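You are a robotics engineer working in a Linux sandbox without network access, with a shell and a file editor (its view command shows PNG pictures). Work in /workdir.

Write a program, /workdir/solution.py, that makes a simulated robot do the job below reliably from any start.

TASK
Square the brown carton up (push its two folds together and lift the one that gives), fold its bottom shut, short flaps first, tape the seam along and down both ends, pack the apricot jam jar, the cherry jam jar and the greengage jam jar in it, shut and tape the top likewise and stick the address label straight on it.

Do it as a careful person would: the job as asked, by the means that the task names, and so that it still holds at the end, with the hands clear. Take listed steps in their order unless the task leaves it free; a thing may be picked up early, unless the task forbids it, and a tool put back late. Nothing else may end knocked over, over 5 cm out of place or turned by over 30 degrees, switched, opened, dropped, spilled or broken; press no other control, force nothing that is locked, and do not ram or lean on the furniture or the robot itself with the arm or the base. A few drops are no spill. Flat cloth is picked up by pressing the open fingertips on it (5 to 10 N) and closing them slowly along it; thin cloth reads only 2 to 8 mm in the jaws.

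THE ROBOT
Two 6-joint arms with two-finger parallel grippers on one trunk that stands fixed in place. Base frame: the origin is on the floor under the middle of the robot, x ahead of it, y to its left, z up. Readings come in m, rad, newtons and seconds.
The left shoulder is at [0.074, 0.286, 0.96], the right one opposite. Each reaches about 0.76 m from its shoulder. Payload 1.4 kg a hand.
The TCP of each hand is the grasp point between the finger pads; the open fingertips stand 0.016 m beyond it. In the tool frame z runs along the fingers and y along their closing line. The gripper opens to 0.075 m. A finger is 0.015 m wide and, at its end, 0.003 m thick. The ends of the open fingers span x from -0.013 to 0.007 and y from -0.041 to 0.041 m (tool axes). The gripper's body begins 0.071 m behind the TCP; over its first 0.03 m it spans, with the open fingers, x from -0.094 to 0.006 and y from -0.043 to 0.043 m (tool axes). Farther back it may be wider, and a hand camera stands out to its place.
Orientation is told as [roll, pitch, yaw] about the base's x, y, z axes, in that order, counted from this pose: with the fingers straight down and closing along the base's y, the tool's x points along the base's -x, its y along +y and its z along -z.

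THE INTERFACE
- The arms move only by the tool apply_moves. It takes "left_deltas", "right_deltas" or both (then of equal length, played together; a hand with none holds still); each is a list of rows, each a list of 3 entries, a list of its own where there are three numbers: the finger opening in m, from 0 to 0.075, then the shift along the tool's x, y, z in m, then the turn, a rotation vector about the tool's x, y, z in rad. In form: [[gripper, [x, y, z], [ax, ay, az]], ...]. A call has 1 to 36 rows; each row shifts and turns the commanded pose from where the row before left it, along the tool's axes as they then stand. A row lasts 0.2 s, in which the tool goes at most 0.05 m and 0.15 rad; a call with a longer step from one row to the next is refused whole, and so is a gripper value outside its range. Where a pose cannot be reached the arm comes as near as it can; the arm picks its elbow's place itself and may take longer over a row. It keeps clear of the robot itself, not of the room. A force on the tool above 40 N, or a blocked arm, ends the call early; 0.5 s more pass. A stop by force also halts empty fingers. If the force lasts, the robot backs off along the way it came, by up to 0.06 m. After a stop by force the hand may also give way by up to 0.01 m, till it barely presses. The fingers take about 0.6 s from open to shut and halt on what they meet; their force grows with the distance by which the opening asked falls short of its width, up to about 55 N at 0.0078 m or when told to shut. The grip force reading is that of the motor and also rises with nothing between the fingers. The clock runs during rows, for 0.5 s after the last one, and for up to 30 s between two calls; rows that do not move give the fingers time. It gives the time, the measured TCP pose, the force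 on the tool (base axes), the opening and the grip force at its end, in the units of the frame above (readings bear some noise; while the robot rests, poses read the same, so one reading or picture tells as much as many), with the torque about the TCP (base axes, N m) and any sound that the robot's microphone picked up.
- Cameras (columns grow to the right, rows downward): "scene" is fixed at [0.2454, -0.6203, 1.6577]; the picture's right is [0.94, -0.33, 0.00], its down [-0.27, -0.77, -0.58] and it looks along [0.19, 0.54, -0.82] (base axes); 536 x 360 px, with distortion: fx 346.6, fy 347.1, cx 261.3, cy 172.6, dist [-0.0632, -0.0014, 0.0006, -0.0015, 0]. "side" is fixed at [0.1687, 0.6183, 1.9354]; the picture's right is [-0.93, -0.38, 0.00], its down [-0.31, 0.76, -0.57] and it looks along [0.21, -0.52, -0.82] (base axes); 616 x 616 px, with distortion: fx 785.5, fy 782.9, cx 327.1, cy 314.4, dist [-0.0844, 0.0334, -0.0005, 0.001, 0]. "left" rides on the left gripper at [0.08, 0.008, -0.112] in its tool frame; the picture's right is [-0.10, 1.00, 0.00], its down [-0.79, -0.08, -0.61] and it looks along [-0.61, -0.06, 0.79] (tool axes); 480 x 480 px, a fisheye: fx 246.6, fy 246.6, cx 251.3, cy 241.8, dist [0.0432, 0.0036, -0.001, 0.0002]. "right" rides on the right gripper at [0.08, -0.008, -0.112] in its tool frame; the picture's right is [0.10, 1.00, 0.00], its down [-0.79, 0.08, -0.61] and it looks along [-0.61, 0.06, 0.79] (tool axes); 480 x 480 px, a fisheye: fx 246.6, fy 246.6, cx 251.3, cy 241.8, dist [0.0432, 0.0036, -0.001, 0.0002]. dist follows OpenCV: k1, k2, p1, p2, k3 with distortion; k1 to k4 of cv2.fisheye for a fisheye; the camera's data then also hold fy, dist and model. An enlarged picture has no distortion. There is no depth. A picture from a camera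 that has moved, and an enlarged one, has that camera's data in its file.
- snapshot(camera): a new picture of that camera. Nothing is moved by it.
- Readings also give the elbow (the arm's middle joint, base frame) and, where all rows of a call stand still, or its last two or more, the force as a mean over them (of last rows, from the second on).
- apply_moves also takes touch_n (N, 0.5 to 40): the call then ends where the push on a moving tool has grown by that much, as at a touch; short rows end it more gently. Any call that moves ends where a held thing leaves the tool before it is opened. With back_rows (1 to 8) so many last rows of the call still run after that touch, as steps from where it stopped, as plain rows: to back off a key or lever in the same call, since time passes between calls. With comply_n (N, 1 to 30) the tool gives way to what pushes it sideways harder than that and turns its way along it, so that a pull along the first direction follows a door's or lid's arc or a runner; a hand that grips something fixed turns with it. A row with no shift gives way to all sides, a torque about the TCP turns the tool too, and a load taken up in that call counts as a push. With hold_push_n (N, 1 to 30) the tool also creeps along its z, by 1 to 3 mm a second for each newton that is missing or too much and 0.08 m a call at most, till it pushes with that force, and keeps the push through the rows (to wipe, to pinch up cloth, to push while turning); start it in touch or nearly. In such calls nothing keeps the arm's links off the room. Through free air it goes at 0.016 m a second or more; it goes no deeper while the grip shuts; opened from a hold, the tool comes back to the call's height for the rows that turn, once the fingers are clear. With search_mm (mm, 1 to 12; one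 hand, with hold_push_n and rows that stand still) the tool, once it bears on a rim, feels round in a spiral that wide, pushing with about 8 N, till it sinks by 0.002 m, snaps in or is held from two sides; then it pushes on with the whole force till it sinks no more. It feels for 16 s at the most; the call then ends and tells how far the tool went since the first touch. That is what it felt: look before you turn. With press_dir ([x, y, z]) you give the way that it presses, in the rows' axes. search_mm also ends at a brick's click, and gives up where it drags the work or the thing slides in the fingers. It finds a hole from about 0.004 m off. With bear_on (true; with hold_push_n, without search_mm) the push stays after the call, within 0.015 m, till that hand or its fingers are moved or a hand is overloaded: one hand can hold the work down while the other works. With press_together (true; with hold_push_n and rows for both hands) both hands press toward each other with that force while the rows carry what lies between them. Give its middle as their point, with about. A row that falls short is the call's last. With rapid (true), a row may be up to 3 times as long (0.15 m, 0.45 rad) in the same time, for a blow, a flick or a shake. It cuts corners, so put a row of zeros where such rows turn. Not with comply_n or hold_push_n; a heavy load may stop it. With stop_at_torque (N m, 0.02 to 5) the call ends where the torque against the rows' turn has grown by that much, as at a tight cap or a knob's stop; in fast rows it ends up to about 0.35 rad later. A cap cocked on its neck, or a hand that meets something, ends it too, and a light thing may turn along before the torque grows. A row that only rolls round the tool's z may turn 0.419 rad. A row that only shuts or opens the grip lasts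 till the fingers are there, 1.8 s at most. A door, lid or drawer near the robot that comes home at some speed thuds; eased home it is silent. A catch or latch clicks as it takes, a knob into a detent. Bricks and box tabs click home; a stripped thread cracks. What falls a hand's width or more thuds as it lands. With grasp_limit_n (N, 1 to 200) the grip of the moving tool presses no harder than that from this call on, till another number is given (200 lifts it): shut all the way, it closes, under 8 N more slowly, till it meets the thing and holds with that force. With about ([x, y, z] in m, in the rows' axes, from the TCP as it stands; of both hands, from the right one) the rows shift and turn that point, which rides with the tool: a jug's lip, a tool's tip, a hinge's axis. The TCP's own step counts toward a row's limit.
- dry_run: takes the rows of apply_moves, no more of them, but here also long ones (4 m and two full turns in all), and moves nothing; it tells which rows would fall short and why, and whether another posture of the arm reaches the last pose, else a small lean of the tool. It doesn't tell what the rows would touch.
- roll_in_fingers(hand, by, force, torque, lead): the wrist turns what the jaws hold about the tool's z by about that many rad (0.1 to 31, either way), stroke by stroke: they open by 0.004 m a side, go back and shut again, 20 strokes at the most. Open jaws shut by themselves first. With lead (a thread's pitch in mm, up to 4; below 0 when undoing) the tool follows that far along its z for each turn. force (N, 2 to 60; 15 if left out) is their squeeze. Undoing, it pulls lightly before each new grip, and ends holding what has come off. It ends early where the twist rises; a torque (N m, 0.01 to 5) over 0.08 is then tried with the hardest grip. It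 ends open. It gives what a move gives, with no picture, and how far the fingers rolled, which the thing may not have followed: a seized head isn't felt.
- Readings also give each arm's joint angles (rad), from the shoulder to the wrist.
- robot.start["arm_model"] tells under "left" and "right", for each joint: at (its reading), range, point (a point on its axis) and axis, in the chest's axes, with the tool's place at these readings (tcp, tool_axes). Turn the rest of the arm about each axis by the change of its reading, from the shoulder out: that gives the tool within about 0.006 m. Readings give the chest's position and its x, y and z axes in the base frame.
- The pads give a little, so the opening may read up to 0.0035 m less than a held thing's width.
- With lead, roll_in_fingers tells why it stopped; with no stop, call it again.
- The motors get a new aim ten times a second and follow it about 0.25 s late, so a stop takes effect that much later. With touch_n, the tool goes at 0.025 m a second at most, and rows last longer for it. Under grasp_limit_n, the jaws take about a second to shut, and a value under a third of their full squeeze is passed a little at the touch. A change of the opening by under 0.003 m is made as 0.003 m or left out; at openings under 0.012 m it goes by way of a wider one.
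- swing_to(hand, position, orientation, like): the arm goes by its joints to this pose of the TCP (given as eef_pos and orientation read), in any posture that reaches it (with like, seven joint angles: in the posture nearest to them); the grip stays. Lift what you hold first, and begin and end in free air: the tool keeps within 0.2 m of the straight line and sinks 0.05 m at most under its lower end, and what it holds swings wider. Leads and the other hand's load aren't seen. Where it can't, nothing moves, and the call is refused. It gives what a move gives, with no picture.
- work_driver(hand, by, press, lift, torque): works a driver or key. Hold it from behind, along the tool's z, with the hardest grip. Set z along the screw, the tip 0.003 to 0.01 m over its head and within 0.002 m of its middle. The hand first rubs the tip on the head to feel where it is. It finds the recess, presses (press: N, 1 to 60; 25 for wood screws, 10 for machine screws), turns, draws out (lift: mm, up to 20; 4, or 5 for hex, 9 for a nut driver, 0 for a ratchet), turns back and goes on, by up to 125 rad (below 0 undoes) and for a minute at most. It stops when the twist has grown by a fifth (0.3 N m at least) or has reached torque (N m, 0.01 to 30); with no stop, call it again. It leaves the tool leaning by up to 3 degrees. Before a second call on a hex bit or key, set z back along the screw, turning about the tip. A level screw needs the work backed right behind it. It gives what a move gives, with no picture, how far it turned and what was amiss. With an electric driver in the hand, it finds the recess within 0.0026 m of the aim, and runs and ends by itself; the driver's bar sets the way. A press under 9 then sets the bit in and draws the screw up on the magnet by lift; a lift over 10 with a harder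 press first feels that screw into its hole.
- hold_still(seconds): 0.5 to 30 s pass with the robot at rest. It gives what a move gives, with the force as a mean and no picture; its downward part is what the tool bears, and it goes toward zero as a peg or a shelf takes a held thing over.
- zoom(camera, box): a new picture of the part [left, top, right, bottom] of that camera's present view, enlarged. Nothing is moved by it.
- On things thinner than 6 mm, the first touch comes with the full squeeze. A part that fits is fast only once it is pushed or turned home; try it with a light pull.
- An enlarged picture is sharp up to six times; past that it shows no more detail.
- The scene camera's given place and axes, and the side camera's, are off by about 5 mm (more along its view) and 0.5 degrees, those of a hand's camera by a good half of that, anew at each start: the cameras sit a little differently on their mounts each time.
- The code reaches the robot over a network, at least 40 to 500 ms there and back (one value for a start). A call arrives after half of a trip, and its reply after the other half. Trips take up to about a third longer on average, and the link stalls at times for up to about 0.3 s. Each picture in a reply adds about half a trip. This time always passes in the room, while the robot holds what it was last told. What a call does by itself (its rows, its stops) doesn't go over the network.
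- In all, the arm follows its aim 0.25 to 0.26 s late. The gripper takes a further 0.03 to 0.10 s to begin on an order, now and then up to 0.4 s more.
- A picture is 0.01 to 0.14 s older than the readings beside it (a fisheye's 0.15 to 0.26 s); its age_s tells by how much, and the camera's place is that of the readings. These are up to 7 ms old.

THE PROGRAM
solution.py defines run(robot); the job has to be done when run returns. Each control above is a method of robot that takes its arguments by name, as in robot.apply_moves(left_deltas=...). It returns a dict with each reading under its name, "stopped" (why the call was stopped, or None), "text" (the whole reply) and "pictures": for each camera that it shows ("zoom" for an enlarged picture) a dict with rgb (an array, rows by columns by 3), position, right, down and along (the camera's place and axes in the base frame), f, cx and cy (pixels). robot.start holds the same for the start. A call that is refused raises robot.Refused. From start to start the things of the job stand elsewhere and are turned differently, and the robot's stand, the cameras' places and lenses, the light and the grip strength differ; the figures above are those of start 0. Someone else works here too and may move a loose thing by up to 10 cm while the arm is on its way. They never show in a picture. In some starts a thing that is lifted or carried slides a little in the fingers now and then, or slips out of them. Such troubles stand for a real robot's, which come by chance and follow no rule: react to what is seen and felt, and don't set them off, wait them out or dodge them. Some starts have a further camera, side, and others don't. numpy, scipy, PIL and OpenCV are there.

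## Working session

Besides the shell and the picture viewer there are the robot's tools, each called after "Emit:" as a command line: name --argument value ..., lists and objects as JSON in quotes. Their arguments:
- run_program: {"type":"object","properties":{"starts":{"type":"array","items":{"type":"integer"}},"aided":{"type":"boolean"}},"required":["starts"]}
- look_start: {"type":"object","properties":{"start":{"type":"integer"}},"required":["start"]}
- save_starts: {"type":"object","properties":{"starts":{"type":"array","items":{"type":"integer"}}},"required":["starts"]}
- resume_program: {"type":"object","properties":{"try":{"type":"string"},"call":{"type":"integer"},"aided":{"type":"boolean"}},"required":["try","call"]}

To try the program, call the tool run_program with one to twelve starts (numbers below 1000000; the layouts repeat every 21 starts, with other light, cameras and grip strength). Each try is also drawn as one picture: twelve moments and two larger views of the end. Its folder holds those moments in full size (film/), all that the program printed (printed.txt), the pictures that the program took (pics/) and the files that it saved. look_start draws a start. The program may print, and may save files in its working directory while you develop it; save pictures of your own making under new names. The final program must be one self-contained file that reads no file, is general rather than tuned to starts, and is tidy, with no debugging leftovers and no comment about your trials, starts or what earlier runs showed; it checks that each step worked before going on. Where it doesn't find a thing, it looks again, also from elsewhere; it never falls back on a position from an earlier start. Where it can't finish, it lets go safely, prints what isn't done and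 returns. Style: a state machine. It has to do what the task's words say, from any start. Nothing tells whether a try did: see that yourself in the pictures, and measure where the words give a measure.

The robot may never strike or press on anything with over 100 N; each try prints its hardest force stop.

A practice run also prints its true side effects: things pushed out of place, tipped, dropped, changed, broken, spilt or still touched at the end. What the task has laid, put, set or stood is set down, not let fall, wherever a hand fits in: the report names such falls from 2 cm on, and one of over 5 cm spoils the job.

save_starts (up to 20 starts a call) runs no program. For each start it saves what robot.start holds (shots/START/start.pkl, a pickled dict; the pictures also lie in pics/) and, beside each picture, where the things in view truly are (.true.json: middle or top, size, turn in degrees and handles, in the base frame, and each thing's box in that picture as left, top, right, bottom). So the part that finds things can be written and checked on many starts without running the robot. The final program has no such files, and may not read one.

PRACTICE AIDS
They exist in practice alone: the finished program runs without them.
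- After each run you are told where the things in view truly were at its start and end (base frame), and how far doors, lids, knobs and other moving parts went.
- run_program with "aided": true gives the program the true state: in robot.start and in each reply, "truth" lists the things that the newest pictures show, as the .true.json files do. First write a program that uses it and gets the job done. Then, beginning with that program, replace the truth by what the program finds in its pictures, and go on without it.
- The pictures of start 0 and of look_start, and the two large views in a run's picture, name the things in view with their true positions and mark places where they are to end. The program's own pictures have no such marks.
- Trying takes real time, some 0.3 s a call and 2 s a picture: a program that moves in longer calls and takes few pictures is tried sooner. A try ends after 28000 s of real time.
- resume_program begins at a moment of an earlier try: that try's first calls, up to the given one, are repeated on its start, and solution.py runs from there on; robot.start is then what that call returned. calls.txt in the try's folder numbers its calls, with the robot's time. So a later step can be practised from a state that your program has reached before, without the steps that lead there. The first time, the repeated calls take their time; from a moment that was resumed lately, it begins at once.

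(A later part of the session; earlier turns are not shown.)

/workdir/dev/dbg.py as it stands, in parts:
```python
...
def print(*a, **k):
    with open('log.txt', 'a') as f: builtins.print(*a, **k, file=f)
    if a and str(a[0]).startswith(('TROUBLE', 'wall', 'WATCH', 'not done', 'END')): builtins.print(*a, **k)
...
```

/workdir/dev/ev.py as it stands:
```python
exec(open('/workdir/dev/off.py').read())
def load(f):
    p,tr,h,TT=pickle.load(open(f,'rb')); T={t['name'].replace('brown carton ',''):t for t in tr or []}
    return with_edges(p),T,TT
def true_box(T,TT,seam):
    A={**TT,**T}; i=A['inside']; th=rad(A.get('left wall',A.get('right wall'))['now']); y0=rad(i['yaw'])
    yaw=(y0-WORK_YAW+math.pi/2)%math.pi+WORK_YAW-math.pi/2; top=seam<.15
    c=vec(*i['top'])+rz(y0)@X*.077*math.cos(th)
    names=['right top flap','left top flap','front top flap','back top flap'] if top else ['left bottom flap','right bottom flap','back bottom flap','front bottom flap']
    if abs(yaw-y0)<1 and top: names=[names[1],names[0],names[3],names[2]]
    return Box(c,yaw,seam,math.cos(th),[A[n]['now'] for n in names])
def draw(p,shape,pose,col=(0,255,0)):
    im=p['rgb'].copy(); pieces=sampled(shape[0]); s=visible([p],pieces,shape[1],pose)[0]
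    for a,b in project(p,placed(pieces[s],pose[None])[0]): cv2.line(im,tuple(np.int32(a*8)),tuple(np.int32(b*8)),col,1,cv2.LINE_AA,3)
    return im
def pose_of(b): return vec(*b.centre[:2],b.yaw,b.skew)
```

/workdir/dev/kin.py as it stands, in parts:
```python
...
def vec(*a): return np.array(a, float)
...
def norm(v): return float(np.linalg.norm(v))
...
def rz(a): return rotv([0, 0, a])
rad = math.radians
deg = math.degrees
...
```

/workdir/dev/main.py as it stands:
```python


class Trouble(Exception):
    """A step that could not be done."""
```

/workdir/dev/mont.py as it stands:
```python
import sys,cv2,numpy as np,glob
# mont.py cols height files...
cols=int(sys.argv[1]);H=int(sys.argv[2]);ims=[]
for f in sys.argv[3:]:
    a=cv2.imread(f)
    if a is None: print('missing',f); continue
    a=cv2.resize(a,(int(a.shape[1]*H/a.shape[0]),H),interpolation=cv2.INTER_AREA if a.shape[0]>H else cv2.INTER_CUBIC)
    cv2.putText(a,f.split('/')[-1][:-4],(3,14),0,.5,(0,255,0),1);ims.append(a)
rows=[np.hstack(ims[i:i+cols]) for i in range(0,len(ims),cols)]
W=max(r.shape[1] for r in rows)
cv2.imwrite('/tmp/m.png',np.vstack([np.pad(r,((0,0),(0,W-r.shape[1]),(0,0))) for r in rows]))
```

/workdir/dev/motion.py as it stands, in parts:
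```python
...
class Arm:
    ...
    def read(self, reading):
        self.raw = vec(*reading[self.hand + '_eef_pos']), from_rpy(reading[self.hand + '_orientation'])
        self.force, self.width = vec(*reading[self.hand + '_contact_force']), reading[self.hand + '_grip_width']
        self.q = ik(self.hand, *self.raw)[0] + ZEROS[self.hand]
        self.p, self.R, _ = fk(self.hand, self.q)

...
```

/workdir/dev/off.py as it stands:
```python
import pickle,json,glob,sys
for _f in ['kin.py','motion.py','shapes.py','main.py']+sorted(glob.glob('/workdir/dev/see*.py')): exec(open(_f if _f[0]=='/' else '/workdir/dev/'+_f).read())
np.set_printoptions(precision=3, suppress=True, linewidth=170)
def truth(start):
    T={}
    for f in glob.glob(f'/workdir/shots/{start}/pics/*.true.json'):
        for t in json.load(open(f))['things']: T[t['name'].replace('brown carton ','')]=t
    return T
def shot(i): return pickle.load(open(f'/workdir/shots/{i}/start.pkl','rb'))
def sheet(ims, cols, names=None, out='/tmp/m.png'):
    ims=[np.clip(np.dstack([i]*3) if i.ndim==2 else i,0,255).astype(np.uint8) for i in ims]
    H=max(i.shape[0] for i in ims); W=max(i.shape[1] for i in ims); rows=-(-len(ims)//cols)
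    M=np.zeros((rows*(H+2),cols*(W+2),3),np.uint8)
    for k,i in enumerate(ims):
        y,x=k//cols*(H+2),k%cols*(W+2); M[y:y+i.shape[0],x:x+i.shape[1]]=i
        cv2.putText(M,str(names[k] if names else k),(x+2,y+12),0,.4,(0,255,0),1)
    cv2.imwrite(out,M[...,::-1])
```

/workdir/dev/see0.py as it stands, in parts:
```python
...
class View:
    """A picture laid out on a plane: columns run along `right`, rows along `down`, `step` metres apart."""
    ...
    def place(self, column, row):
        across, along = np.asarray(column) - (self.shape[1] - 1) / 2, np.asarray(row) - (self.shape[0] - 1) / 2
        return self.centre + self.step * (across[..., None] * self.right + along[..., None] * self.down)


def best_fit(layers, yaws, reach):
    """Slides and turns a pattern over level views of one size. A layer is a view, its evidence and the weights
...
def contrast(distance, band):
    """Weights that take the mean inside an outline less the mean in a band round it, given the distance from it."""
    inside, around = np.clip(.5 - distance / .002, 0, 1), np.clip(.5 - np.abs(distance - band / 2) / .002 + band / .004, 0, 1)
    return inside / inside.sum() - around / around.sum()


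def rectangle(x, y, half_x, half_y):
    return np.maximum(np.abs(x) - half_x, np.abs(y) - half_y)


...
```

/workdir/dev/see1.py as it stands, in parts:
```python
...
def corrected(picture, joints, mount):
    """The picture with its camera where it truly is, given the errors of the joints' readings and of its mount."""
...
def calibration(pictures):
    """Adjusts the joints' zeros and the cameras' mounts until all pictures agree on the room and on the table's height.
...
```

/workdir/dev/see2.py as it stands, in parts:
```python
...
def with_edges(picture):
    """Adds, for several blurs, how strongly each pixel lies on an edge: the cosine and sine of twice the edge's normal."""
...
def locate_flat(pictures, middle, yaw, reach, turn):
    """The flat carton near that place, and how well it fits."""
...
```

```bash
cd /workdir/dev; cat col.py; python3 mont.py 3 420 ../runs/092_start3/q096_fold_short_left.jpg ../runs/092_start3/q097_fold_short_right.jpg ../runs/092_start3/q105_fold_long_left.jpg ../runs/092_start3/q120_fold_long_left.jpg ../runs/092_start3/q152_aim_gun_left.jpg ../runs/092_start3/q156_aim_gun_left.jpg
```

```text
"""Offline clearance model: hands as spheres, things as boxes."""
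def hand_spheres(hand, p, R, g, gun=False):
    out = []
    for z in np.linspace(.014, -.066, 9):
        k = (.016 - z) / .082; th = .003 + .021 * k
        lo = np.interp(-z, [-.016, .045, .065], [-.012, -.045, -.09])
        for x in np.linspace(lo + th/2 if lo + th < .005 else -.004, .005 - min(th/2, .009), 4):
            for s in (-1, 1): out.append(('finger', vec(x, s * (g/2 + th/2), z), th/2 + .0005))
    for x in np.linspace(-.08, -.008, 4):
        for y in (-.029, 0, .029): out.append(('body', vec(x, y, -.086), .016))
    for z in (-.115, -.14, -.167): out.append(('motor', vec(-.044, 0, z), .032))
    for x in (0, .02, .04, .06): out.append(('stick', vec(x, 0, -.115), .006))
    out.append(('camera', vec(.08, 0, -.112), .014))
    if gun:
        for u in np.linspace(-.09, .02, 6): out.append(('handle', vec(u, 0, -.004), .016))
        for a in np.arange(8) * .785: out.append(('roll', vec(.0905 + .034*math.cos(a), -.0257 + .034*math.sin(a), -.004), .026))
        out.append(('blade', vec(.18, .012, -.004), .008))
    out = [(n, p + R @ c, r) for n, c, r in out]
    sh, el, j4, w = fk(hand, ik(hand, p, R)[0])[2]
    for n, a, b, r in ('wrist', j4, w, .036), ('fore', el, j4, .033), ('upper', sh, el, .038):
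        for t in np.linspace(0, 1, 3 if n == 'wrist' else 8): out.append((n, a + (b - a) * t, r))
    return [o[0] for o in out], np.array([o[1] for o in out]), np.array([o[2] for o in out])
def box_dist(P, c, Q, half):
    q = np.abs((P - c) @ Q) - half
```

View /tmp/m.png

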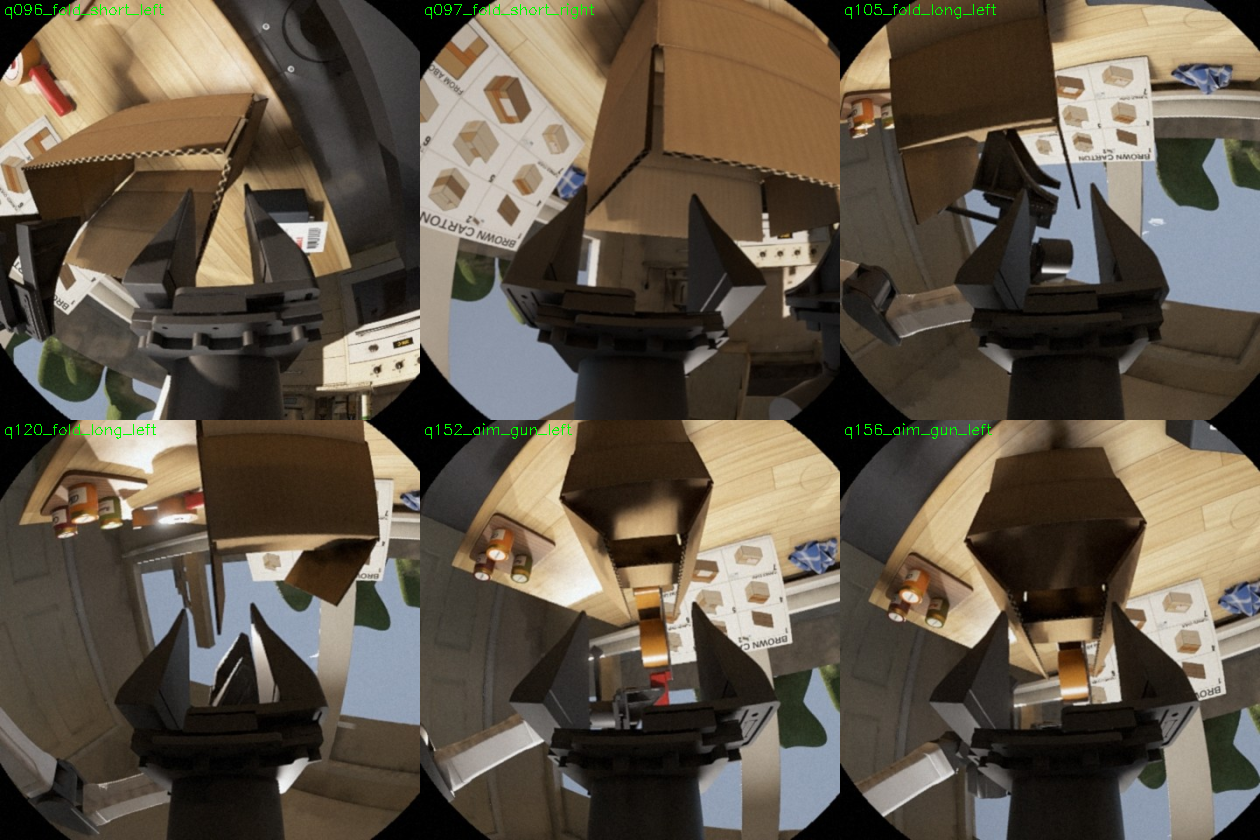

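```bash
cd /workdir/runs; grep -n "def fold_long" -A48 072_start11/solution.py | cut -c1-200; grep -n "def flap" -A6 072_start11/solution.py; grep -n "SEAM_ON" 072_start11/solution.py | head -3; grep -n "def fold_long" -A48 085_start11/solution.py | cut -c1-200
```

```text
624:    def fold_long(self):
625-        """The left hand pinches each long flap by its corner and turns it in, so that it takes a set."""
626-        box = self.box
627-
628-        def pinch(side, angle, grip=0, back=0., weight=0.):
629-            hinge, up, out = box.flap(0, side, angle)
630-            R = frame(box.e * math.sin(lean) - up * math.cos(lean), x=-up)
631-            return Aim(hinge - box.e * .075 + up * .042 + out * .002 - R[:, 2] * back, R, grip, -Z * weight, TIP)
632-
633-        def press(t, h, force):
634-            return leaning('right', Aim(box.at(.01, t, h), frame(-Z, x=-box.w), .075, -Z * force, TIP + X * .008), box.e, .3)
635-
636-        for side in 1, -1:
637-            for lean in np.arange(1.3, .9, -.05):
638-                if all(margin('left', aim.tcp, aim.R) > .06 for aim in (pinch(side, 0, back=.05), pinch(side, 72), pinch(side, 42, back=.05))):
639-                    break
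640-            print('lean', lean)
641-            self.move(left=pinch(side, 0, .03, .05), speed=.15)
642-            self.settle('left')
643-            self.move(left=pinch(side, 0, .03), speed=.08)
644-            self.move(left=pinch(side, 0), rest=3)
645-            self.show('shut', 'left'); self.angles()
646-            if not MOCK and self.left.width < .001: return None
647-            self.move(left=[pinch(side, angle, weight=4) for angle in (5, 20, 36)], speed=.08)
648-            self.show('36', 'left'); self.angles()
649-            if side == 1:
650-                self.move(right=[press(-.012, .02, 0), press(-.02, .06, 0)], speed=.12)
651-            self.move(left=[pinch(side, angle, weight=4) for angle in (54, 72)], speed=.08, rest=0 if side == 1 else 15)
652-            self.show('72', 'left'); self.angles()
653-            if side == 1:
654-                self.move(right=[press(.012, .05, 0), press(.022, .018, 2), press(.022, .018, 7)], left=pinch(side, 72, weight=1), speed=.08)
655-                self.move(left=pinch(side, 72, .012), rest=1)
656-                self.move(left=pinch(side, 72, .012, .05), speed=.1)
657-                self.move(left=pinch(side, 30, .03, .07).but(Z * .02), right=press(.02, 0, 9), speed=.1)
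658-                self.show('flat', 'right'); self.look('flat', box.at(0, 0, 0), .4)
659-        self.move(left=[pinch(-1, 56, weight=2), pinch(-1, 42)], speed=.1)
660-        self.move(left=pinch(-1, 42, .016), rest=1)
661-        self.move(left=pinch(-1, 42, .016, .05), right=[press(.02, .02, 3), press(.025, .045, 0), press(.01, .1, 0)], speed=.1)
662-        self.move(left=self.left.aim.but(box.way(0, .03, .06)))
663-        self.park(*HANDS)
664-        return 'fetch_gun'
665-
666-    def fetch_gun(self):
667-        """Picks the tape gun up by its handle."""
668-        self.attempt('pick up the tape gun for the ' + self.end, 3)
669-        self.box = self.find_box()
670-
671-        def handle(place, yaw):
672-            aim = Aim(vec(place[0], place[1], TABLE + .025), frame(-Z, x=rz(yaw) @ X), .06)
337:    def flap(self, s, t, angle):
338-        """The flap on the side (s, t), folded in by that many degrees: its hinge, the way up it, and its outward normal."""
339-        side, a = self.way(s, t, 0), rad(angle)
340-        hinge = self.at(s * (LONG - .002), t * (WIDE - .002), -.008 if s else -.004)
341-        return hinge, Z * math.cos(a) - side * math.sin(a), side * math.cos(a) + Z * math.sin(a)
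342-
343-
309:SEAM_ON_FLAPS, SEAM_ON_BOTTOM = .174, .103
458:        self.end, self.seam = 'bottom', SEAM_ON_FLAPS
782:        self.spot = Box((max(.45, edge + .1), np.clip((feeder[1] + board[1]) / 2 + .03, -.02, .06)), WORK_YAW, SEAM_ON_FLAPS); print('spot', self.spot.centre)
625:    def fold_long(self):
626-        """The left hand pinches each long flap by its corner and turns it in, so that it takes a set."""
627-        box = self.box
628-
629-        def pinch(side, angle, grip=0, back=0., weight=0.):
630-            hinge, up, out = box.flap(0, side, angle)
631-            R = frame(box.e * math.sin(lean) - up * math.cos(lean), x=-up)
632-            return Aim(hinge - box.e * .075 + up * .042 + out * .002 - R[:, 2] * back, R, grip, -Z * weight, TIP)
633-
634-        def press(t, h, force):
635-            return leaning('right', Aim(box.at(.01, t, h), frame(-Z, x=-box.w), .075, -Z * force, TIP + X * .008), box.e, .3)
636-
637-        for side in 1, -1:
638-            for lean in np.arange(1.3, .9, -.05):
639-                if all(margin('left', aim.tcp, aim.R) > .06 for aim in (pinch(side, 0, back=.05), pinch(side, 72), pinch(side, 42, back=.05))):
640-                    break
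641-            print('lean', lean)
642-            self.move(left=pinch(side, 0, .03, .05), speed=.15)
643-            self.settle('left')
644-            self.move(left=pinch(side, 0, .03), speed=.08)
645-            self.move(left=pinch(side, 0), rest=3)
646-            self.show('shut', 'left'); self.angles()
647-            if not MOCK and self.left.width < .001: return None
648-            self.move(left=[pinch(side, angle, weight=4) for angle in (5, 20, 36)], speed=.08)
649-            self.show('36', 'left'); self.angles()
650-            if side == 1:
651-                self.move(right=[press(-.012, .02, 0), press(-.02, .06, 0)], speed=.12)
652-            self.move(left=[pinch(side, angle, weight=4) for angle in (54, 72)], speed=.08, rest=0 if side == 1 else 15)
653-            self.show('72', 'left'); self.angles()
654-            if side == 1:
655-                self.move(right=[press(.012, .05, 0), press(.022, .018, 2), press(.022, .018, 7)], left=pinch(side, 72, weight=1), speed=.08)
656-                self.move(left=pinch(side, 72, .012), rest=1)
657-                self.move(left=pinch(side, 72, .012, .05), speed=.1)
658-                self.move(left=pinch(side, 30, .03, .07).but(Z * .02), right=press(.02, 0, 9), speed=.1)
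659-                self.show('flat', 'right'); self.look('flat', box.at(0, 0, 0), .4)
660-        self.move(left=[pinch(-1, 56, weight=2), pinch(-1, 42)], speed=.1)
661-        self.move(left=pinch(-1, 42, .016), rest=1)
662-        self.move(left=pinch(-1, 42, .016, .05), right=[press(.02, .02, 3), press(.025, .045, 0), press(.01, .1, 0)], speed=.1)
663-        self.move(left=self.left.aim.but(box.way(0, .03, .06)))
664-        self.park(*HANDS)
665-        return 'fetch_gun'
666-
667-    def fetch_gun(self):
668-        """Picks the tape gun up by its handle."""
669-        self.attempt('pick up the tape gun for the ' + self.end, 3)
670-        self.box = self.find_box()
671-
672-        def handle(place, yaw):
673-            aim = Aim(vec(place[0], place[1], TABLE + .025), frame(-Z, x=rz(yaw) @ X), .06)
```

```bash
cd /workdir/runs; for s in 0 1 3 5 8 12 17 19; do echo "== $s"; grep -E "^spot|^box|stands|eased|  tilt 0|^down r.*F .*w 0.00" 092_start$s/log.txt | head -7 | cut -c1-150; done; grep -n "def find_scene" -A8 092_start1/solution.py | cut -c1-250; grep -n "def stand" -A12 092_start1/solution.py | cut -c1-200
```

```text
== 0
spot [ 0.45 -0.01  0.74] [ 0.45 -0.01  0.74] [ 0.661 -0.283  0.794]
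== 1
spot [0.45  0.018 0.74 ] [0.45  0.018 0.74 ] [ 0.661 -0.189  0.794]
down r p [0.448 0.037 1.   ] err [10.  1. 17.] deg [ 1.  -4.1 -0.1] F [-1.2 -1.7  0.8] w 0.0026 m 0.13
   tilt 0.29 bbf=-5 btf=-1 bw=104 fbf=-1 ftf=7 lbf=1 ltf=-3 lw=76 rbf=-0 [0.388, 0.007, 0.92] -30.0 tilt 65
   eased bbf=-8 btf=-1 bw=106 fbf=-1 ftf=4 lbf=1 ltf=-3 lw=74 rbf=-0 [0.396, 0.023, 0.921] -29.0 tilt 70
   stands bbf=-8 bw=106 lbf=1 ltf=-3 lw=74 [0.434, 0.094, 0.906] -31.0 tilt 90
box [0.4512 0.0837 0.906 ] -31.000000000000007 74.5
box [0.4384 0.0897 0.906 ] -31.000000000000007 89.6
== 3
spot [ 0.45 -0.01  0.74] [ 0.45 -0.01  0.74] [ 0.605 -0.237  0.794]
down r p [0.451 0.011 0.999] err [10. -3. 19.] deg [ 1.5 -4.2 -0.1] F [-2.  -1.5  0.1] w 0.0027 m 0.16
   tilt 0.26 bbf=-5 btf=-1 bw=109 fbf=-1 ftf=8 lbf=1 ltf=-14 lw=71 rbf=0 [0.393, -0.014, 0.925] -28.0 tilt 67
   eased bbf=-5 btf=-1 bw=110 fbf=-1 ftf=5 lbf=1 ltf=-14 lw=70 rbf=0 [0.391, 0.01, 0.919] -28.0 tilt 73
   stands bbf=-5 lbf=1 ltf=-14 lw=70 [0.423, 0.071, 0.906] -29.0 tilt 90
box [0.4457 0.0584 0.906 ] -29.000000000000004 69.8
box [0.4399 0.0581 0.906 ] -29.999999999999993 90.1
== 5
spot [0.45  0.013 0.74 ] [0.45   0.0512 0.74  ] [ 0.657 -0.141  0.794]
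down r p [0.443 0.036 0.995] err [ 6.  5. 12.] deg [ 2.2 -2.  -0.7] F [-1.2 -1.1  0. ] w 0.0025 m 0.16
   tilt 0.29 bbf=2 btf=-1 bw=93 fbf=-0 lbf=0 ltf=-1 lw=87 rbf=-0 rtf=1 rw=87 [0.412, -0.015, 0.92] -32.0 tilt 72
   eased bbf=1 btf=0 bw=102 fbf=-0 lbf=0 ltf=-1 lw=78 rbf=-0 rtf=1 rw=78 [0.413, 0.003, 0.906] -20.0 tilt 90
   stands fbf=-0 lbf=0 [0.416, 0.01, 0.906] -20.0 tilt 90
box [0.4305 0.0047 0.906 ] -20.000000000000004 78.10000000000001
box [0.3711 0.0883 0.906 ] -58.00000000000001 103.0
== 8
spot [ 0.45  -0.004  0.74 ] [0.45 0.06 0.74] [ 0.587 -0.139  0.794]
down r p [0.448 0.022 0.989] err [7. 2. 8.] deg [ 1.1 -2.6 -0.2] F [-2.1 -1.3  1. ] w 0.0026 m 0.13
   tilt 0.26 bbf=2 btf=-1 bw=104 fbf=-0 ftf=5 lbf=1 ltf=-1 lw=76 rbf=1 [0.399, -0.015, 0.919] -30.0 tilt 75
   eased bbf=2 btf=-1 bw=104 fbf=-0 ftf=3 lbf=1 ltf=-1 lw=76 rbf=1 [0.409, 0.004, 0.916] -30.0 tilt 81
   stands lbf=1 lw=75 [0.424, 0.029, 0.906] -30.0 tilt 90
box [0.4404 0.0195 0.906 ] -29.999999999999993 75.4
box [0.4354 0.0233 0.906 ] -27.99999999999999 90.5
== 12
spot [ 0.45 -0.01  0.74] [ 0.45 -0.01  0.74] [ 0.657 -0.239  0.794]
down r p [0.448 0.022 0.996] err [ 7.  9. 15.] deg [ 3.  -2.5 -0.6] F [-2.  -2.2  1.1] w 0.0027 m 0.13
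   tilt 0.26 bbf=3 btf=-1 bw=99 fbf=-0 lbf=1 ltf=1 lw=81 rbf=-0 rtf=1 rw=81 [0.409, -0.024, 0.924] -32.0 tilt 74
   eased bbf=1 btf=-0 bw=102 fbf=-0 lbf=1 ltf=1 lw=78 rbf=-0 rtf=1 rw=78 [0.405, -0.015, 0.906] -29.0 tilt 90
   stands fbf=-0 lbf=1 [0.409, -0.008, 0.906] -29.0 tilt 90
box [ 0.4229 -0.0157  0.906 ] -29.000000000000004 77.8
box [0.3865 0.0099 0.906 ] -39.0 87.5
== 17
spot [ 0.45 -0.01  0.74] [0.45   0.0396 0.74  ] [ 0.591 -0.179  0.794]
down r p [0.455 0.028 0.988] err [11.  8. 11.] deg [ 2.6 -2.8 -0.1] F [-1.5 -2.2  1. ] w 0.0025 m 0.11
   tilt 0.23 bbf=1 btf=-0 bw=95 fbf=0 ftf=5 lbf=0 ltf=-1 lw=85 [0.437, -0.026, 0.919] -30.0 tilt 74
   eased bbf=1 btf=0 bw=95 fbf=0 ftf=1 lbf=0 ltf=-1 lw=85 [0.428, -0.024, 0.906] -28.0 tilt 90
   stands fbf=0 lbf=0 [0.432, -0.017, 0.906] -28.0 tilt 90
box [ 0.4382 -0.0203  0.906 ] -27.99999999999999 84.6
box [ 0.4332 -0.0281  0.906 ] -34.0 89.8
== 19
spot [ 0.45 -0.01  0.74] [ 0.45 -0.01  0.74] [ 0.461 -0.507  0.794]
down r p [0.466 0.024 1.003] err [22.  4. 26.] deg [ 1.5 -7.3  0.6] F [-0.9 -1.6  3. ] w 0.0026 m 0.10
   tilt 0.23 bbf=2 btf=-1 bw=80 fbf=-0 ftf=10 lbf=1 ltf=1 lw=100 rbf=-0 [0.476, -0.041, 0.93] -25.0 tilt 74
   eased bbf=-4 btf=-1 bw=93 fbf=-0 ftf=5 lbf=1 ltf=1 lw=87 rbf=-0 [0.452, -0.03, 0.908] -18.0 tilt 88
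   stands fbf=-0 [0.454, -0.024, 0.906] -18.0 tilt 90
box [ 0.4584 -0.0254  0.906 ] -18.0 86.5
box [ 0.4491 -0.0311  0.906 ] -18.99999999999999 87.5
1229:    def find_scene(self):
1230-        T = self.T0 = {**self.T0, **self.TT}; jars = [vec(*t['centre']) for k, t in T.items() if k.endswith('jar')]
1231-        feeder = vec(*T['address label']['centre']) + X * .026; board = vec(*T['jam board']['centre'])
1232-        edge = min(feeder[0] - .075, board[0] - .11)
1233-        gun = locate_gun(self.picture('scene'), vec(.66, -.26), (.6, .4), .002)[1]
1234-        self.spot = Box((max(.45, edge + .09), np.clip(board[1] + .275, -.01, .04)), WORK_YAW, SEAM_ON_FLAPS)
1235-        self.taping_spot = Box((self.spot.centre[0], np.clip(gun[1] + .215 - (gun[0] - .6) * .4, self.spot.centre[1], .06)), WORK_YAW, SEAM_ON_FLAPS); print('spot', self.spot.centre, self.taping_spot.centre, gun)
1236-    def picture(self, camera):
1237-        if MOCK: return Job.picture(self, camera)
730:    def stand(self):
731-        """Sets the carton down on its top flaps, on one edge first, and eases it over onto the other."""
732-        box = self.spot
733-        yaw = box.yaw + math.pi / 2
734-
735-        def grip_at(tilt):
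736-            return box.centre + box.e * (HELD_AT - .255) + box.w * (.074 - .206 * math.sin(tilt) + .148 * math.cos(tilt) - .148) \
737-                + Z * (.206 * math.cos(tilt) + .148 * math.sin(tilt))
738-
739-        tilt = first_in_reach(np.arange(.2, .52, .03), lambda t: [('right', self.hanging(grip_at(t) + Z * .01, yaw, t)[0])], .04)
740-        down = self.hanging(grip_at(tilt), yaw, tilt)[0]
741-        self.move(left=self.left.aim.but(vec(0, .12, .05), force=NONE), speed=.2)
742-        self.park('left')
```

```bash
cd /workdir/runs; grep -h "^\[" 09[12]_start*/log.txt 09[12]_start*/printed.txt | cut -c1-420 | sed 's/^\[[0-9]*\]//' | awk '{k=substr($0,1,60); gsub(/[0-9]/,"",k); if (c[k]++<2) print}' | head -40; cd ../dev; cat > /tmp/t2.py <<'E'
exec(open('/workdir/dev/off.py').read())
for i in range(21):
    try: T=truth(i)
    except Exception as e: print(i,e); continue
    if not T: print(i,'none'); continue
    J=np.array([t['centre'] for k,t in T.items() if k.endswith('jar')])
    g=T.get('red tape gun',{}); l=T.get('address label',{}); b=T.get('jam board',{}); f=T.get('label feeder',{})
    print(i,'jars',len(J),J.mean(0)[:2],J[:,1].max(),'board',b.get('centre',[0,0])[:2],b.get('yaw'),'label',l.get('centre',[0,0])[:2],l.get('yaw'),'gun',g.get('centre',[0,0])[:2],'flat',T['inside']['top'][:2] if 'inside' in T else None, [k for k in T if not any(w in k for w in ('flap','wall','jar','carton','label','gun','board','inside'))])
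E
python3 /tmp/t2.py
```

```text
 stopped in row 4 (left hand): the arm was blocked; the commanded pose is now the measured one []
 stopped in row 14 (left hand): the held thing left the tool; the commanded pose is now the measured one []
 stopped in row 4 (left hand): the held thing left the tool; the commanded pose is now the measured one []
 stopped in row 2 (right hand): the force on the tool passed its limit at 40 N (the readings are from after the stop); the commanded pose is now the measured one []
 stopped in row 7 (left hand): the held thing left the tool; the commanded pose is now the measured one []
 stopped in row 16 (left hand): the held thing left the tool; the commanded pose is now the measured one []
 stopped in row 5 (right hand): the force on the tool passed its limit at 40 N (the readings are from after the stop); the commanded pose is now the measured one []
 None ['left hand out of reach, approached as far as the arm can: row 2 (row 2: the arm would meet the other arm; short by 0.003 m and 0.0 rad)']
 None ['right hand out of reach, approached as far as the arm can: row 2 (row 2: the arm would meet the other arm; short by 0.007 m and 0.0 rad)']
 None ['right hand out of reach, approached as far as the arm can: row 1 (row 1: the arm would meet the other arm; short by 0.012 m and 0.052 rad)']
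[0.494, -0.032, 0.781] 1
[0.495, -0.031, 0.777] 0
[0.44, 0.001, 0.777] 1
[0.441, 0.002, 0.774] 0
0 jars 3 [ 0.45  -0.384] -0.336 board [0.461, -0.381] -78.0 label [0.41, 0.26] -100.0 gun [0, 0] flat [0.484, 0.04] []
1 jars 3 [ 0.444 -0.245] -0.214 board [0.443, -0.257] 177.0 label [0.413, 0.355] -121.0 gun [0, 0] flat [0.46, 0.134] []
2 jars 3 [ 0.476 -0.278] -0.224 board [0.488, -0.277] -88.0 label [0.426, 0.375] -92.0 gun [0, 0] flat [0.471, 0.124] []
3 jars 3 [ 0.375 -0.352] -0.297 board [0.387, -0.351] -89.0 label [0.348, 0.296] -113.0 gun [0, 0] flat [0.408, 0.075] []
4 jars 3 [ 0.455 -0.289] -0.24 board [0.467, -0.287] -80.0 label [0.424, 0.35] -90.0 gun [0, 0] flat [0.458, 0.125] []
5 jars 3 [ 0.456 -0.254] -0.195 board [0.464, -0.262] -136.0 label [0.376, 0.398] -95.0 gun [0, 0] flat [0.467, 0.19] []
6 jars 3 [ 0.426 -0.348] -0.294 board [0.438, -0.347] -87.0 label [0.405, 0.274] -93.0 gun [0, 0] flat [0.494, 0.086] []
7 jars 3 [ 0.384 -0.353] -0.3 board [0.395, -0.353] -87.0 label [0.359, 0.315] -83.0 gun [0, 0] flat [0.366, 0.098] []
8 jars 3 [ 0.377 -0.278] -0.221 board [0.365, -0.279] 95.0 label [0.402, 0.434] -117.0 gun [0, 0] flat [0.414, 0.193] []
9 jars 3 [ 0.471 -0.379] -0.336 board [0.463, -0.37] 40.0 label [0.438, 0.297] -93.0 gun [0, 0] flat [0.449, 0.087] []
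10 jars 3 [ 0.489 -0.305] -0.256 board [0.501, -0.303] -80.0 label [0.469, 0.368] -121.0 gun [0, 0] flat [0.492, 0.153] []
11 jars 3 [ 0.385 -0.35 ] -0.288 board [0.396, -0.354] -112.0 label [0.373, 0.281] -97.0 gun [0, 0] flat [0.373, 0.062] []
12 jars 3 [ 0.473 -0.364] -0.328 board [0.464, -0.356] 51.0 label [0.385, 0.296] -104.0 gun [0, 0] flat [0.419, 0.096] []
13 jars 3 [ 0.456 -0.405] -0.369 board [0.458, -0.416] -172.0 label [0.401, 0.263] -105.0 gun [0.67, -0.345] flat [0.489, 0.063] []
14 jars 3 [ 0.389 -0.413] -0.364 board [0.401, -0.411] -79.0 label [0.385, 0.27] -76.0 gun [0.62, -0.345] flat [0.395, 0.05] []
15 jars 3 [ 0.377 -0.302] -0.248 board [0.388, -0.301] -87.0 label [0.325, 0.376] -91.0 gun [0.62, -0.244] flat [0.452, 0.159] []
16 jars 3 [ 0.45  -0.374] -0.315 board [0.438, -0.376] 99.0 label [0.42, 0.284] -73.0 gun [0, 0] flat [0.419, 0.061] []
17 jars 3 [ 0.412 -0.309] -0.253 board [0.424, -0.309] -92.0 label [0.383, 0.398] -88.0 gun [0, 0] flat [0.443, 0.146] []
18 jars 3 [ 0.432 -0.38 ] -0.324 board [0.444, -0.38] -91.0 label [0.397, 0.244] -66.0 gun [0, 0] flat [0.424, 0.03] []
19 jars 3 [ 0.37  -0.426] -0.369 board [0.382, -0.427] -94.0 label [0.337, 0.248] -97.0 gun [0, 0] flat [0.449, 0.055] []
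20 none
```

```bash
cd /workdir/dev; cat > /tmp/t3.py <<'E'
exec(open('/workdir/dev/ev.py').read())
ims=[];names=[]
for s in (1,3,12,19):
    T=truth(s); J=np.mean([t['centre'] for k,t in T.items() if k.endswith('jar')],0)
    L=sorted(glob.glob(f'/workdir/runs/092_start{s}/q0[01]*calibrate_*.pkl'))
    for f in L:
        if 'left' in f: continue
        p=pickle.load(open(f,'rb'))[0]
        v=View(p,vec(J[0],J[1],.812),(.26,.26),.0015); ims.append(v.rgb*(.4+.6*v.seen[...,None])); names.append(f'{s} '+f.split('/')[-1][:4]+f.split('_')[-1][:5])
    while len(ims)%7: ims.append(np.zeros((10,10,3))); names.append('')
sheet(ims,7,names)
E
timeout 200 python3 /tmp/t3.py; cp /tmp/m.png /tmp/m1.png; cd ../runs/092_start3; python3 ../../dev/mont.py 4 320 q232_pack_right.jpg q236_pack_right.jpg q243_pack_right.jpg q249_pack_right.jpg q251_pack_right.jpg q253_pack_right.jpg q257_pack_right.jpg q291_pack_right.jpg q293_fold_short_left.jpg q294_fold_short_right.jpg q214_turn_over_left.jpg q218_turn_over_left.jpg
```

```text
(no output)
```

View /tmp/m1.png

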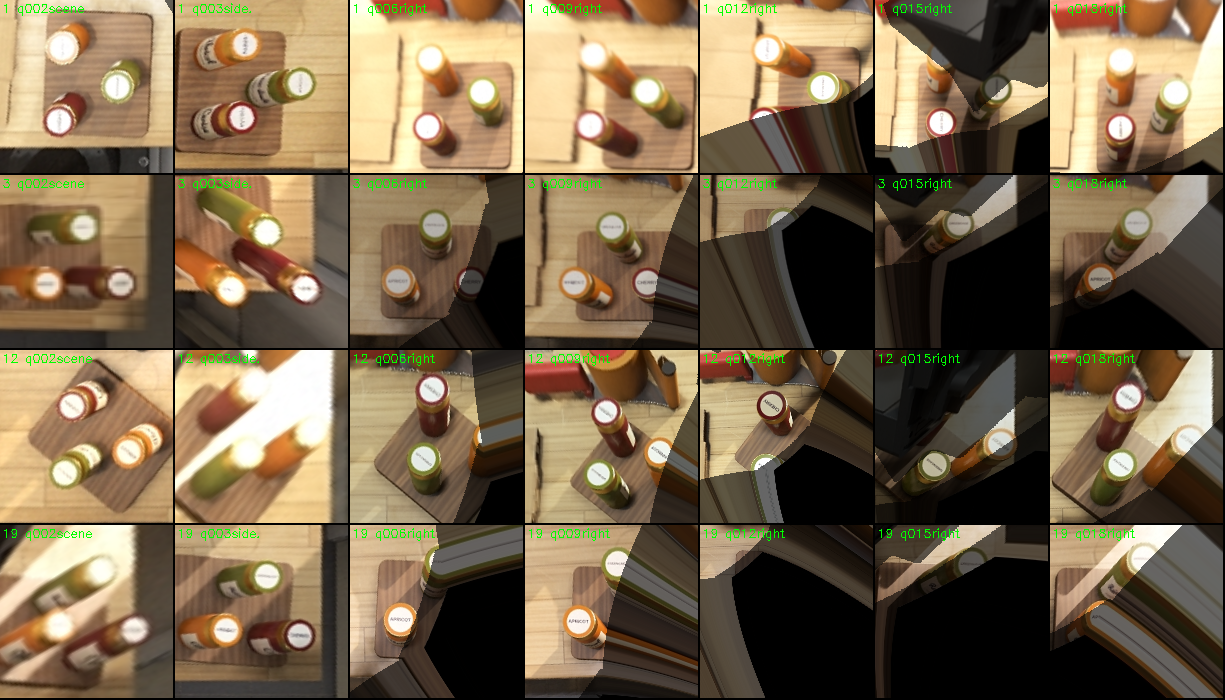

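View /tmp/m.png

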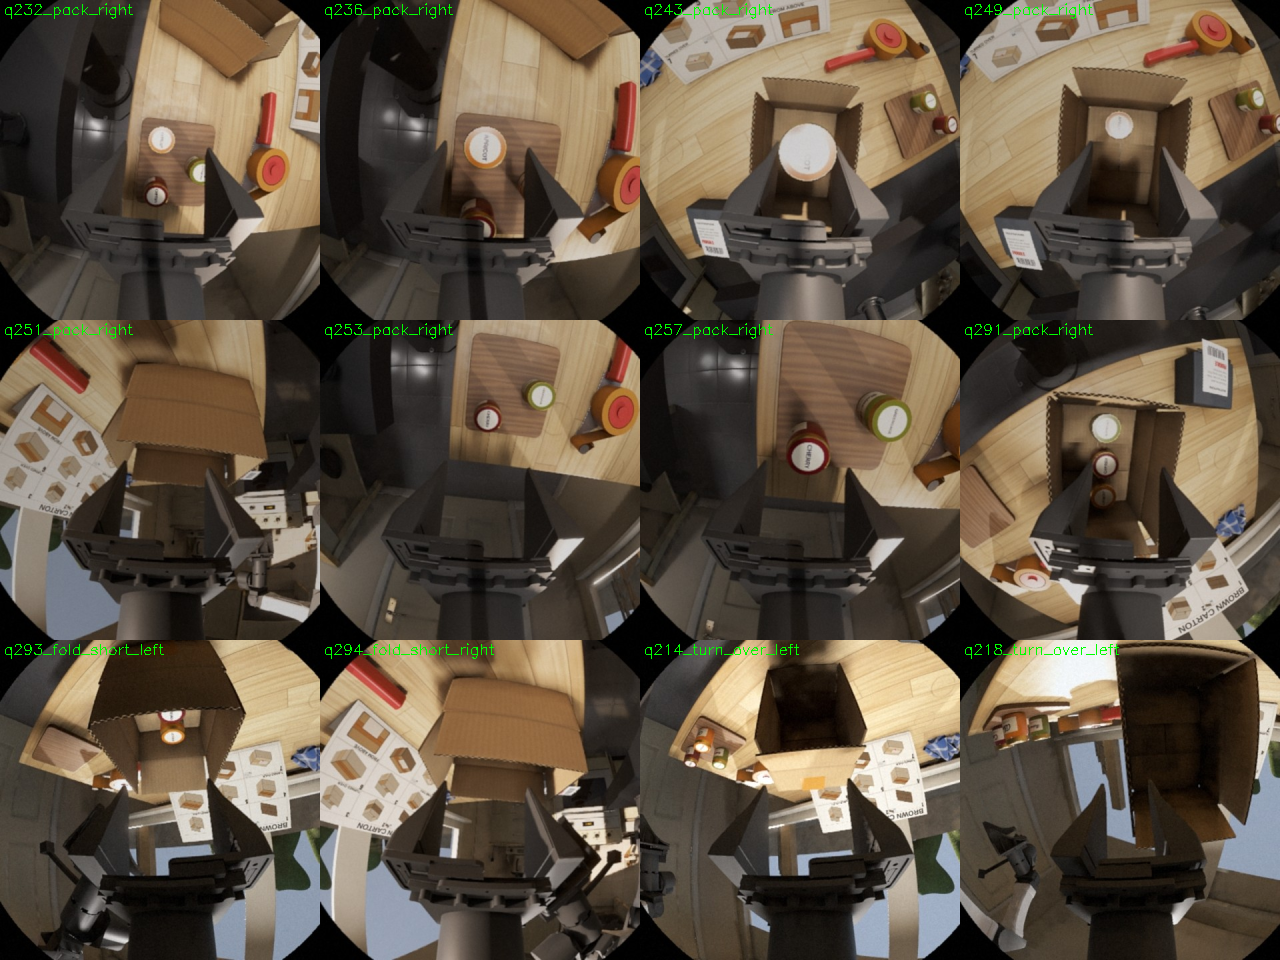

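```bash
cd /workdir/dev; cat > /tmp/cal.py <<'E'
exec(open('/workdir/dev/ev.py').read())
for s in (0,1,3,5,8,12,17,19):
    L=sorted(glob.glob(f'/workdir/runs/092_start{s}/q0[01]*calibrate_*.pkl'))
    D=[pickle.load(open(f,'rb')) for f in L]; P=[d[0] for d in D]
    t0=time.time(); zeros,mounts,ag=calibration(P)
    Q=[corrected(p,zeros[p['camera']],mounts[p['camera']]) for p in P]
    pickle.dump((Q,D[-1][3]),open(f'/tmp/cal_{s}.pkl','wb')); print(s,len(P),ag,time.time()-t0)
E
OMP_NUM_THREADS=1 timeout 300 python3 /tmp/cal.py
cat > see3.py <<'E'


def whiteness(rgb):
    r, g, b = np.moveaxis(rgb, -1, 0)
    return np.clip((b / (np.maximum(r, g) + 25) - .42) / .3, 0, 1)


def locate_lids(pictures, centre, size, step):
    """The jars' lids at the centre's height, by their white discs in coloured rims: for each its score, place and hue."""
    views = [View(picture, centre, (size, size), step) for picture in pictures]
    offsets = np.arange(-round(.034 / step), round(.034 / step) + 1) * step
    radius = np.hypot(offsets, offsets[:, None])
    disc, rim, around = ((np.clip((radius - low) / step + .5, 0, 1) * np.clip((high - radius) / step + .5, 0, 1)).astype(np.float32)
                         for low, high in ((-1, .018), (.021, .026), (.028, .033)))
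    total, count = 0, .3
    for view in views:
        def mean(layer, weights):
            return cv2.filter2D(layer.astype(np.float32), -1, weights / weights.sum(), borderType=cv2.BORDER_CONSTANT)
        white, seen = whiteness(cv2.dilate(view.rgb, np.ones((3, 3)))), mean(view.seen, disc + rim) > .9
        sectors = [mean(white, rim * (offsets * a + offsets[:, None] * b > radius * .7)) for a, b in ((1, 0), (-1, 0), (0, 1), (0, -1))]
        total, count = total + seen * (mean(white, disc) - (np.max(sectors, 0) + np.mean(sectors, 0)) / 2), count + seen
    score, lids = total / count, []
    while len(lids) < 6 and score.max() > .1:
        row, column = np.unravel_index(score.argmax(), score.shape)
        rows, columns = np.indices(score.shape)
        distance = np.hypot(rows - row, columns - column) * step
        colours = np.concatenate([view.rgb[view.seen & (np.abs(distance - .0235) < .003)] for view in views])
        r, g, b = np.ptp(colours, axis=1) ** 2 @ colours
        lids.append((float(score.max()), views[0].place(column, row), deg(math.atan2(3 ** .5 * (g - b), 2 * r - g - b))))
        score[distance < .045] = 0
    return lids


def locate_label(pictures, centre, size, step):
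    """The white label that lies level at the centre's height: score, middle, and the yaw of its long side."""
    views = [View(picture, centre, (size, size), step) for picture in pictures]
    blot = np.ones((round(.005 / step) * 2 + 1,) * 2)
    layers = [(view, whiteness(paper) * np.clip(paper.max(2) / 70 - 1, 0, 1), lambda x, y: contrast(rectangle(x, y, .057, .038), .01) / len(views))
              for view in views for paper in [cv2.morphologyEx(view.rgb, cv2.MORPH_CLOSE, blot)]]
    return best_fit(layers, np.radians(np.arange(-45, 45, step * 1000)), .082)
E
cat > /tmp/t4.py <<'E'
exec(open('/workdir/dev/ev.py').read())
for s in (0,1,3,5,8,12,17,19):
    P,TT=pickle.load(open(f'/tmp/cal_{s}.pkl','rb')); T={**truth(s),**TT}
    t0=time.time(); lids=locate_lids([p for p in P if p['camera']!='left'],vec(.44,-.33,.812),.5,.002)
    out=[]
    for sc,pl,h in lids:
        k=min([k for k in T if k.endswith('jar')],key=lambda k:norm(pl[:2]-T[k]['centre'][:2])); out.append(f"{k[:3]} {sc:.2f} {np.round((pl[:2]-T[k]['centre'][:2])*1e3)} h{h:.0f}")
    print(s,*out,'%.1f'%(time.time()-t0),sep=' | ')
    t0=time.time(); sc,pl,y=locate_label([p for p in P if p['camera']!='right'],vec(.42,.33,.815),.5,.003); l=T['address label']
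    print('   label %.2f'%sc,np.round((pl-l['centre'])*1e3),'%.1f'%(deg(y)-l['yaw']-90),'%.1f'%(time.time()-t0))
    t0=time.time(); Q=[with_edges(p) for p in P]; t1=time.time(); f,sc=locate_flat(Q,vec(.46,-.03),rad(8),.14,.45)
    i=truth(s)['inside']; yaw=rad(i['yaw']+90); fold=vec(*i['top'])+rz(yaw)@vec(.042,.105,0)
    print('   flat %.2f'%sc,np.round((f.fold-fold)[:2]*1e3),'%.1f'%deg(f.yaw-yaw),'%.1f %.1f'%(t1-t0,time.time()-t1), fold-rz(yaw)@Y*.18)
E
OMP_NUM_THREADS=1 timeout 500 python3 /tmp/t4.py
```

```text
0 12 {'left': 1300, 'right': 1022, 'scene': 152, 'side': 201} 2.7705647945404053
1 12 {'left': 755, 'right': 863, 'scene': 67, 'side': 118} 3.211256504058838
3 12 {'left': 1052, 'right': 1046, 'scene': 196, 'side': 50} 3.07222843170166
5 12 {'left': 840, 'right': 1141, 'scene': 90, 'side': 179} 2.8075976371765137
8 12 {'left': 1065, 'right': 993, 'scene': 205, 'side': 198} 2.6053640842437744
12 12 {'left': 1186, 'right': 1111, 'scene': 28, 'side': 46} 3.460153579711914
17 12 {'left': 1305, 'right': 1176, 'scene': 95, 'side': 43} 3.6879992485046387
19 12 {'left': 1304, 'right': 1024, 'scene': 78, 'side': 244} 3.380815029144287
0 | apr 0.59 [8. 5.] h32 | gre 0.52 [8. 5.] h47 | che 0.42 [10.  6.] h22 | gre 0.18 [166. 149.] h24 | apr 0.14 [-24. -31.] h29 | gre 0.13 [166. 267.] h39 | 0.2
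   label 0.35 [4. 4. 0.] 1.0 0.4
   flat 0.32 [2. 3.] 1.3 1.5 4.8 [ 0.532 -0.031  0.819]
1 | che 0.46 [9. 3.] h20 | gre 0.33 [10.  3.] h46 | apr 0.29 [7. 2.] h35 | gre 0.17 [ 126. -259.] h35 | apr 0.12 [169. 116.] h20 | apr 0.12 [ 69. 120.] h28 | 0.2
   label 0.21 [ 202. -238.    0.] 31.0 0.4
   flat 0.22 [1. 2.] 1.2 1.5 4.4 [0.497 0.056 0.818]
3 | apr 0.66 [3. 2.] h30 | gre 0.53 [3. 4.] h44 | che 0.49 [3. 4.] h22 | 0.2
   label 0.30 [6. 1. 0.] -1.0 0.4
   flat 0.21 [ 1. -0.] 1.0 1.3 4.3 [0.45  0.    0.818]
5 | che 0.75 [ 4. -2.] h19 | gre 0.64 [ 4. -0.] h45 | apr 0.62 [ 3. -2.] h32 | che 0.11 [-188.  -88.] h25 | che 0.10 [-188. -188.] h25 | 0.2
   label 0.16 [-1. -8.  0.] -1.0 0.4
   flat 0.24 [-6. -0.] 1.5 1.4 4.0 [0.519 0.122 0.818]
8 | che 0.54 [3. 4.] h21 | apr 0.54 [3. 5.] h28 | gre 0.35 [7. 4.] h41 | che 0.13 [271. 104.] h32 | che 0.13 [193. 122.] h17 | che 0.13 [271.  44.] h34 | 0.2
   label 0.14 [6. 1. 0.] 0.0 0.3
   flat 0.19 [-1.  2.] 1.7 1.3 4.1 [0.444 0.112 0.818]
12 | gre 0.47 [4. 1.] h49 | apr 0.42 [5. 3.] h33 | che 0.41 [3. 0.] h25 | apr 0.17 [-245. -137.] h39 | che 0.12 [141. 218.] h39 | gre 0.11 [-186.   99.] h36 | 0.2
   label 0.32 [ 8. -2.  0.] -1.0 0.4
   flat 0.20 [ 6. -1.] -0.2 1.4 4.8 [0.458 0.02  0.818]
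17 | che 0.60 [-9. -1.] h21 | apr 0.59 [-9.  0.] h29 | gre 0.48 [-10.   0.] h42 | 0.2
   label 0.30 [-11.  -2.   0.] 1.0 0.4
   flat 0.27 [-12.  -2.] 0.4 1.3 4.3 [0.499 0.08  0.818]
19 | apr 0.62 [-1.  2.] h31 | che 0.51 [-3.  4.] h23 | gre 0.31 [-2.  3.] h46 | apr 0.13 [ 29. -42.] h30 | gre 0.11 [244. 195.] h31 | che 0.11 [ -1. -82.] h35 | 0.3
   label 0.25 [-1.  4.  0.] -2.0 0.4
   flat 0.30 [-7.  0.] 1.2 1.3 4.2 [ 0.491 -0.02   0.819]
```

```bash
cd /workdir/dev; cat > /tmp/t3.py <<'E'
exec(open('/workdir/dev/ev.py').read())
ims=[];names=[]
for s in (1,5,8,19):
    P,TT=pickle.load(open(f'/tmp/cal_{s}.pkl','rb')); T={**truth(s),**TT}; c=vec(*T['address label']['centre'])
    for p in P:
        if p['camera']=='right': continue
        v=View(p,c,(.24,.24),.0014); ims.append(v.rgb*(.4+.6*v.seen[...,None])); names.append(f'{s} '+p['camera'])
    while len(ims)%7: ims.append(np.zeros((10,10,3))); names.append('')
sheet(ims,7,names)
E
timeout 200 python3 /tmp/t3.py; cp /tmp/m.png /tmp/m1.png; cd ../runs/; ls 089_start11/*label*.jpg 089_start11/*stick*.jpg 090_start11/*.jpg;  python3 ../dev/mont.py 4 320 089_start11/*label*.jpg 089_start11/*stick*.jpg
```

```text
089_start11/q332_label_left.jpg
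089_start11/q336_label_left.jpg
089_start11/q341_label_left.jpg
089_start11/q345_stick_left.jpg
089_start11/q350_stick_left.jpg
089_start11/q366_stick_right.jpg
090_start11/q358_tape_left.jpg
090_start11/q366_return_gun_right.jpg
```

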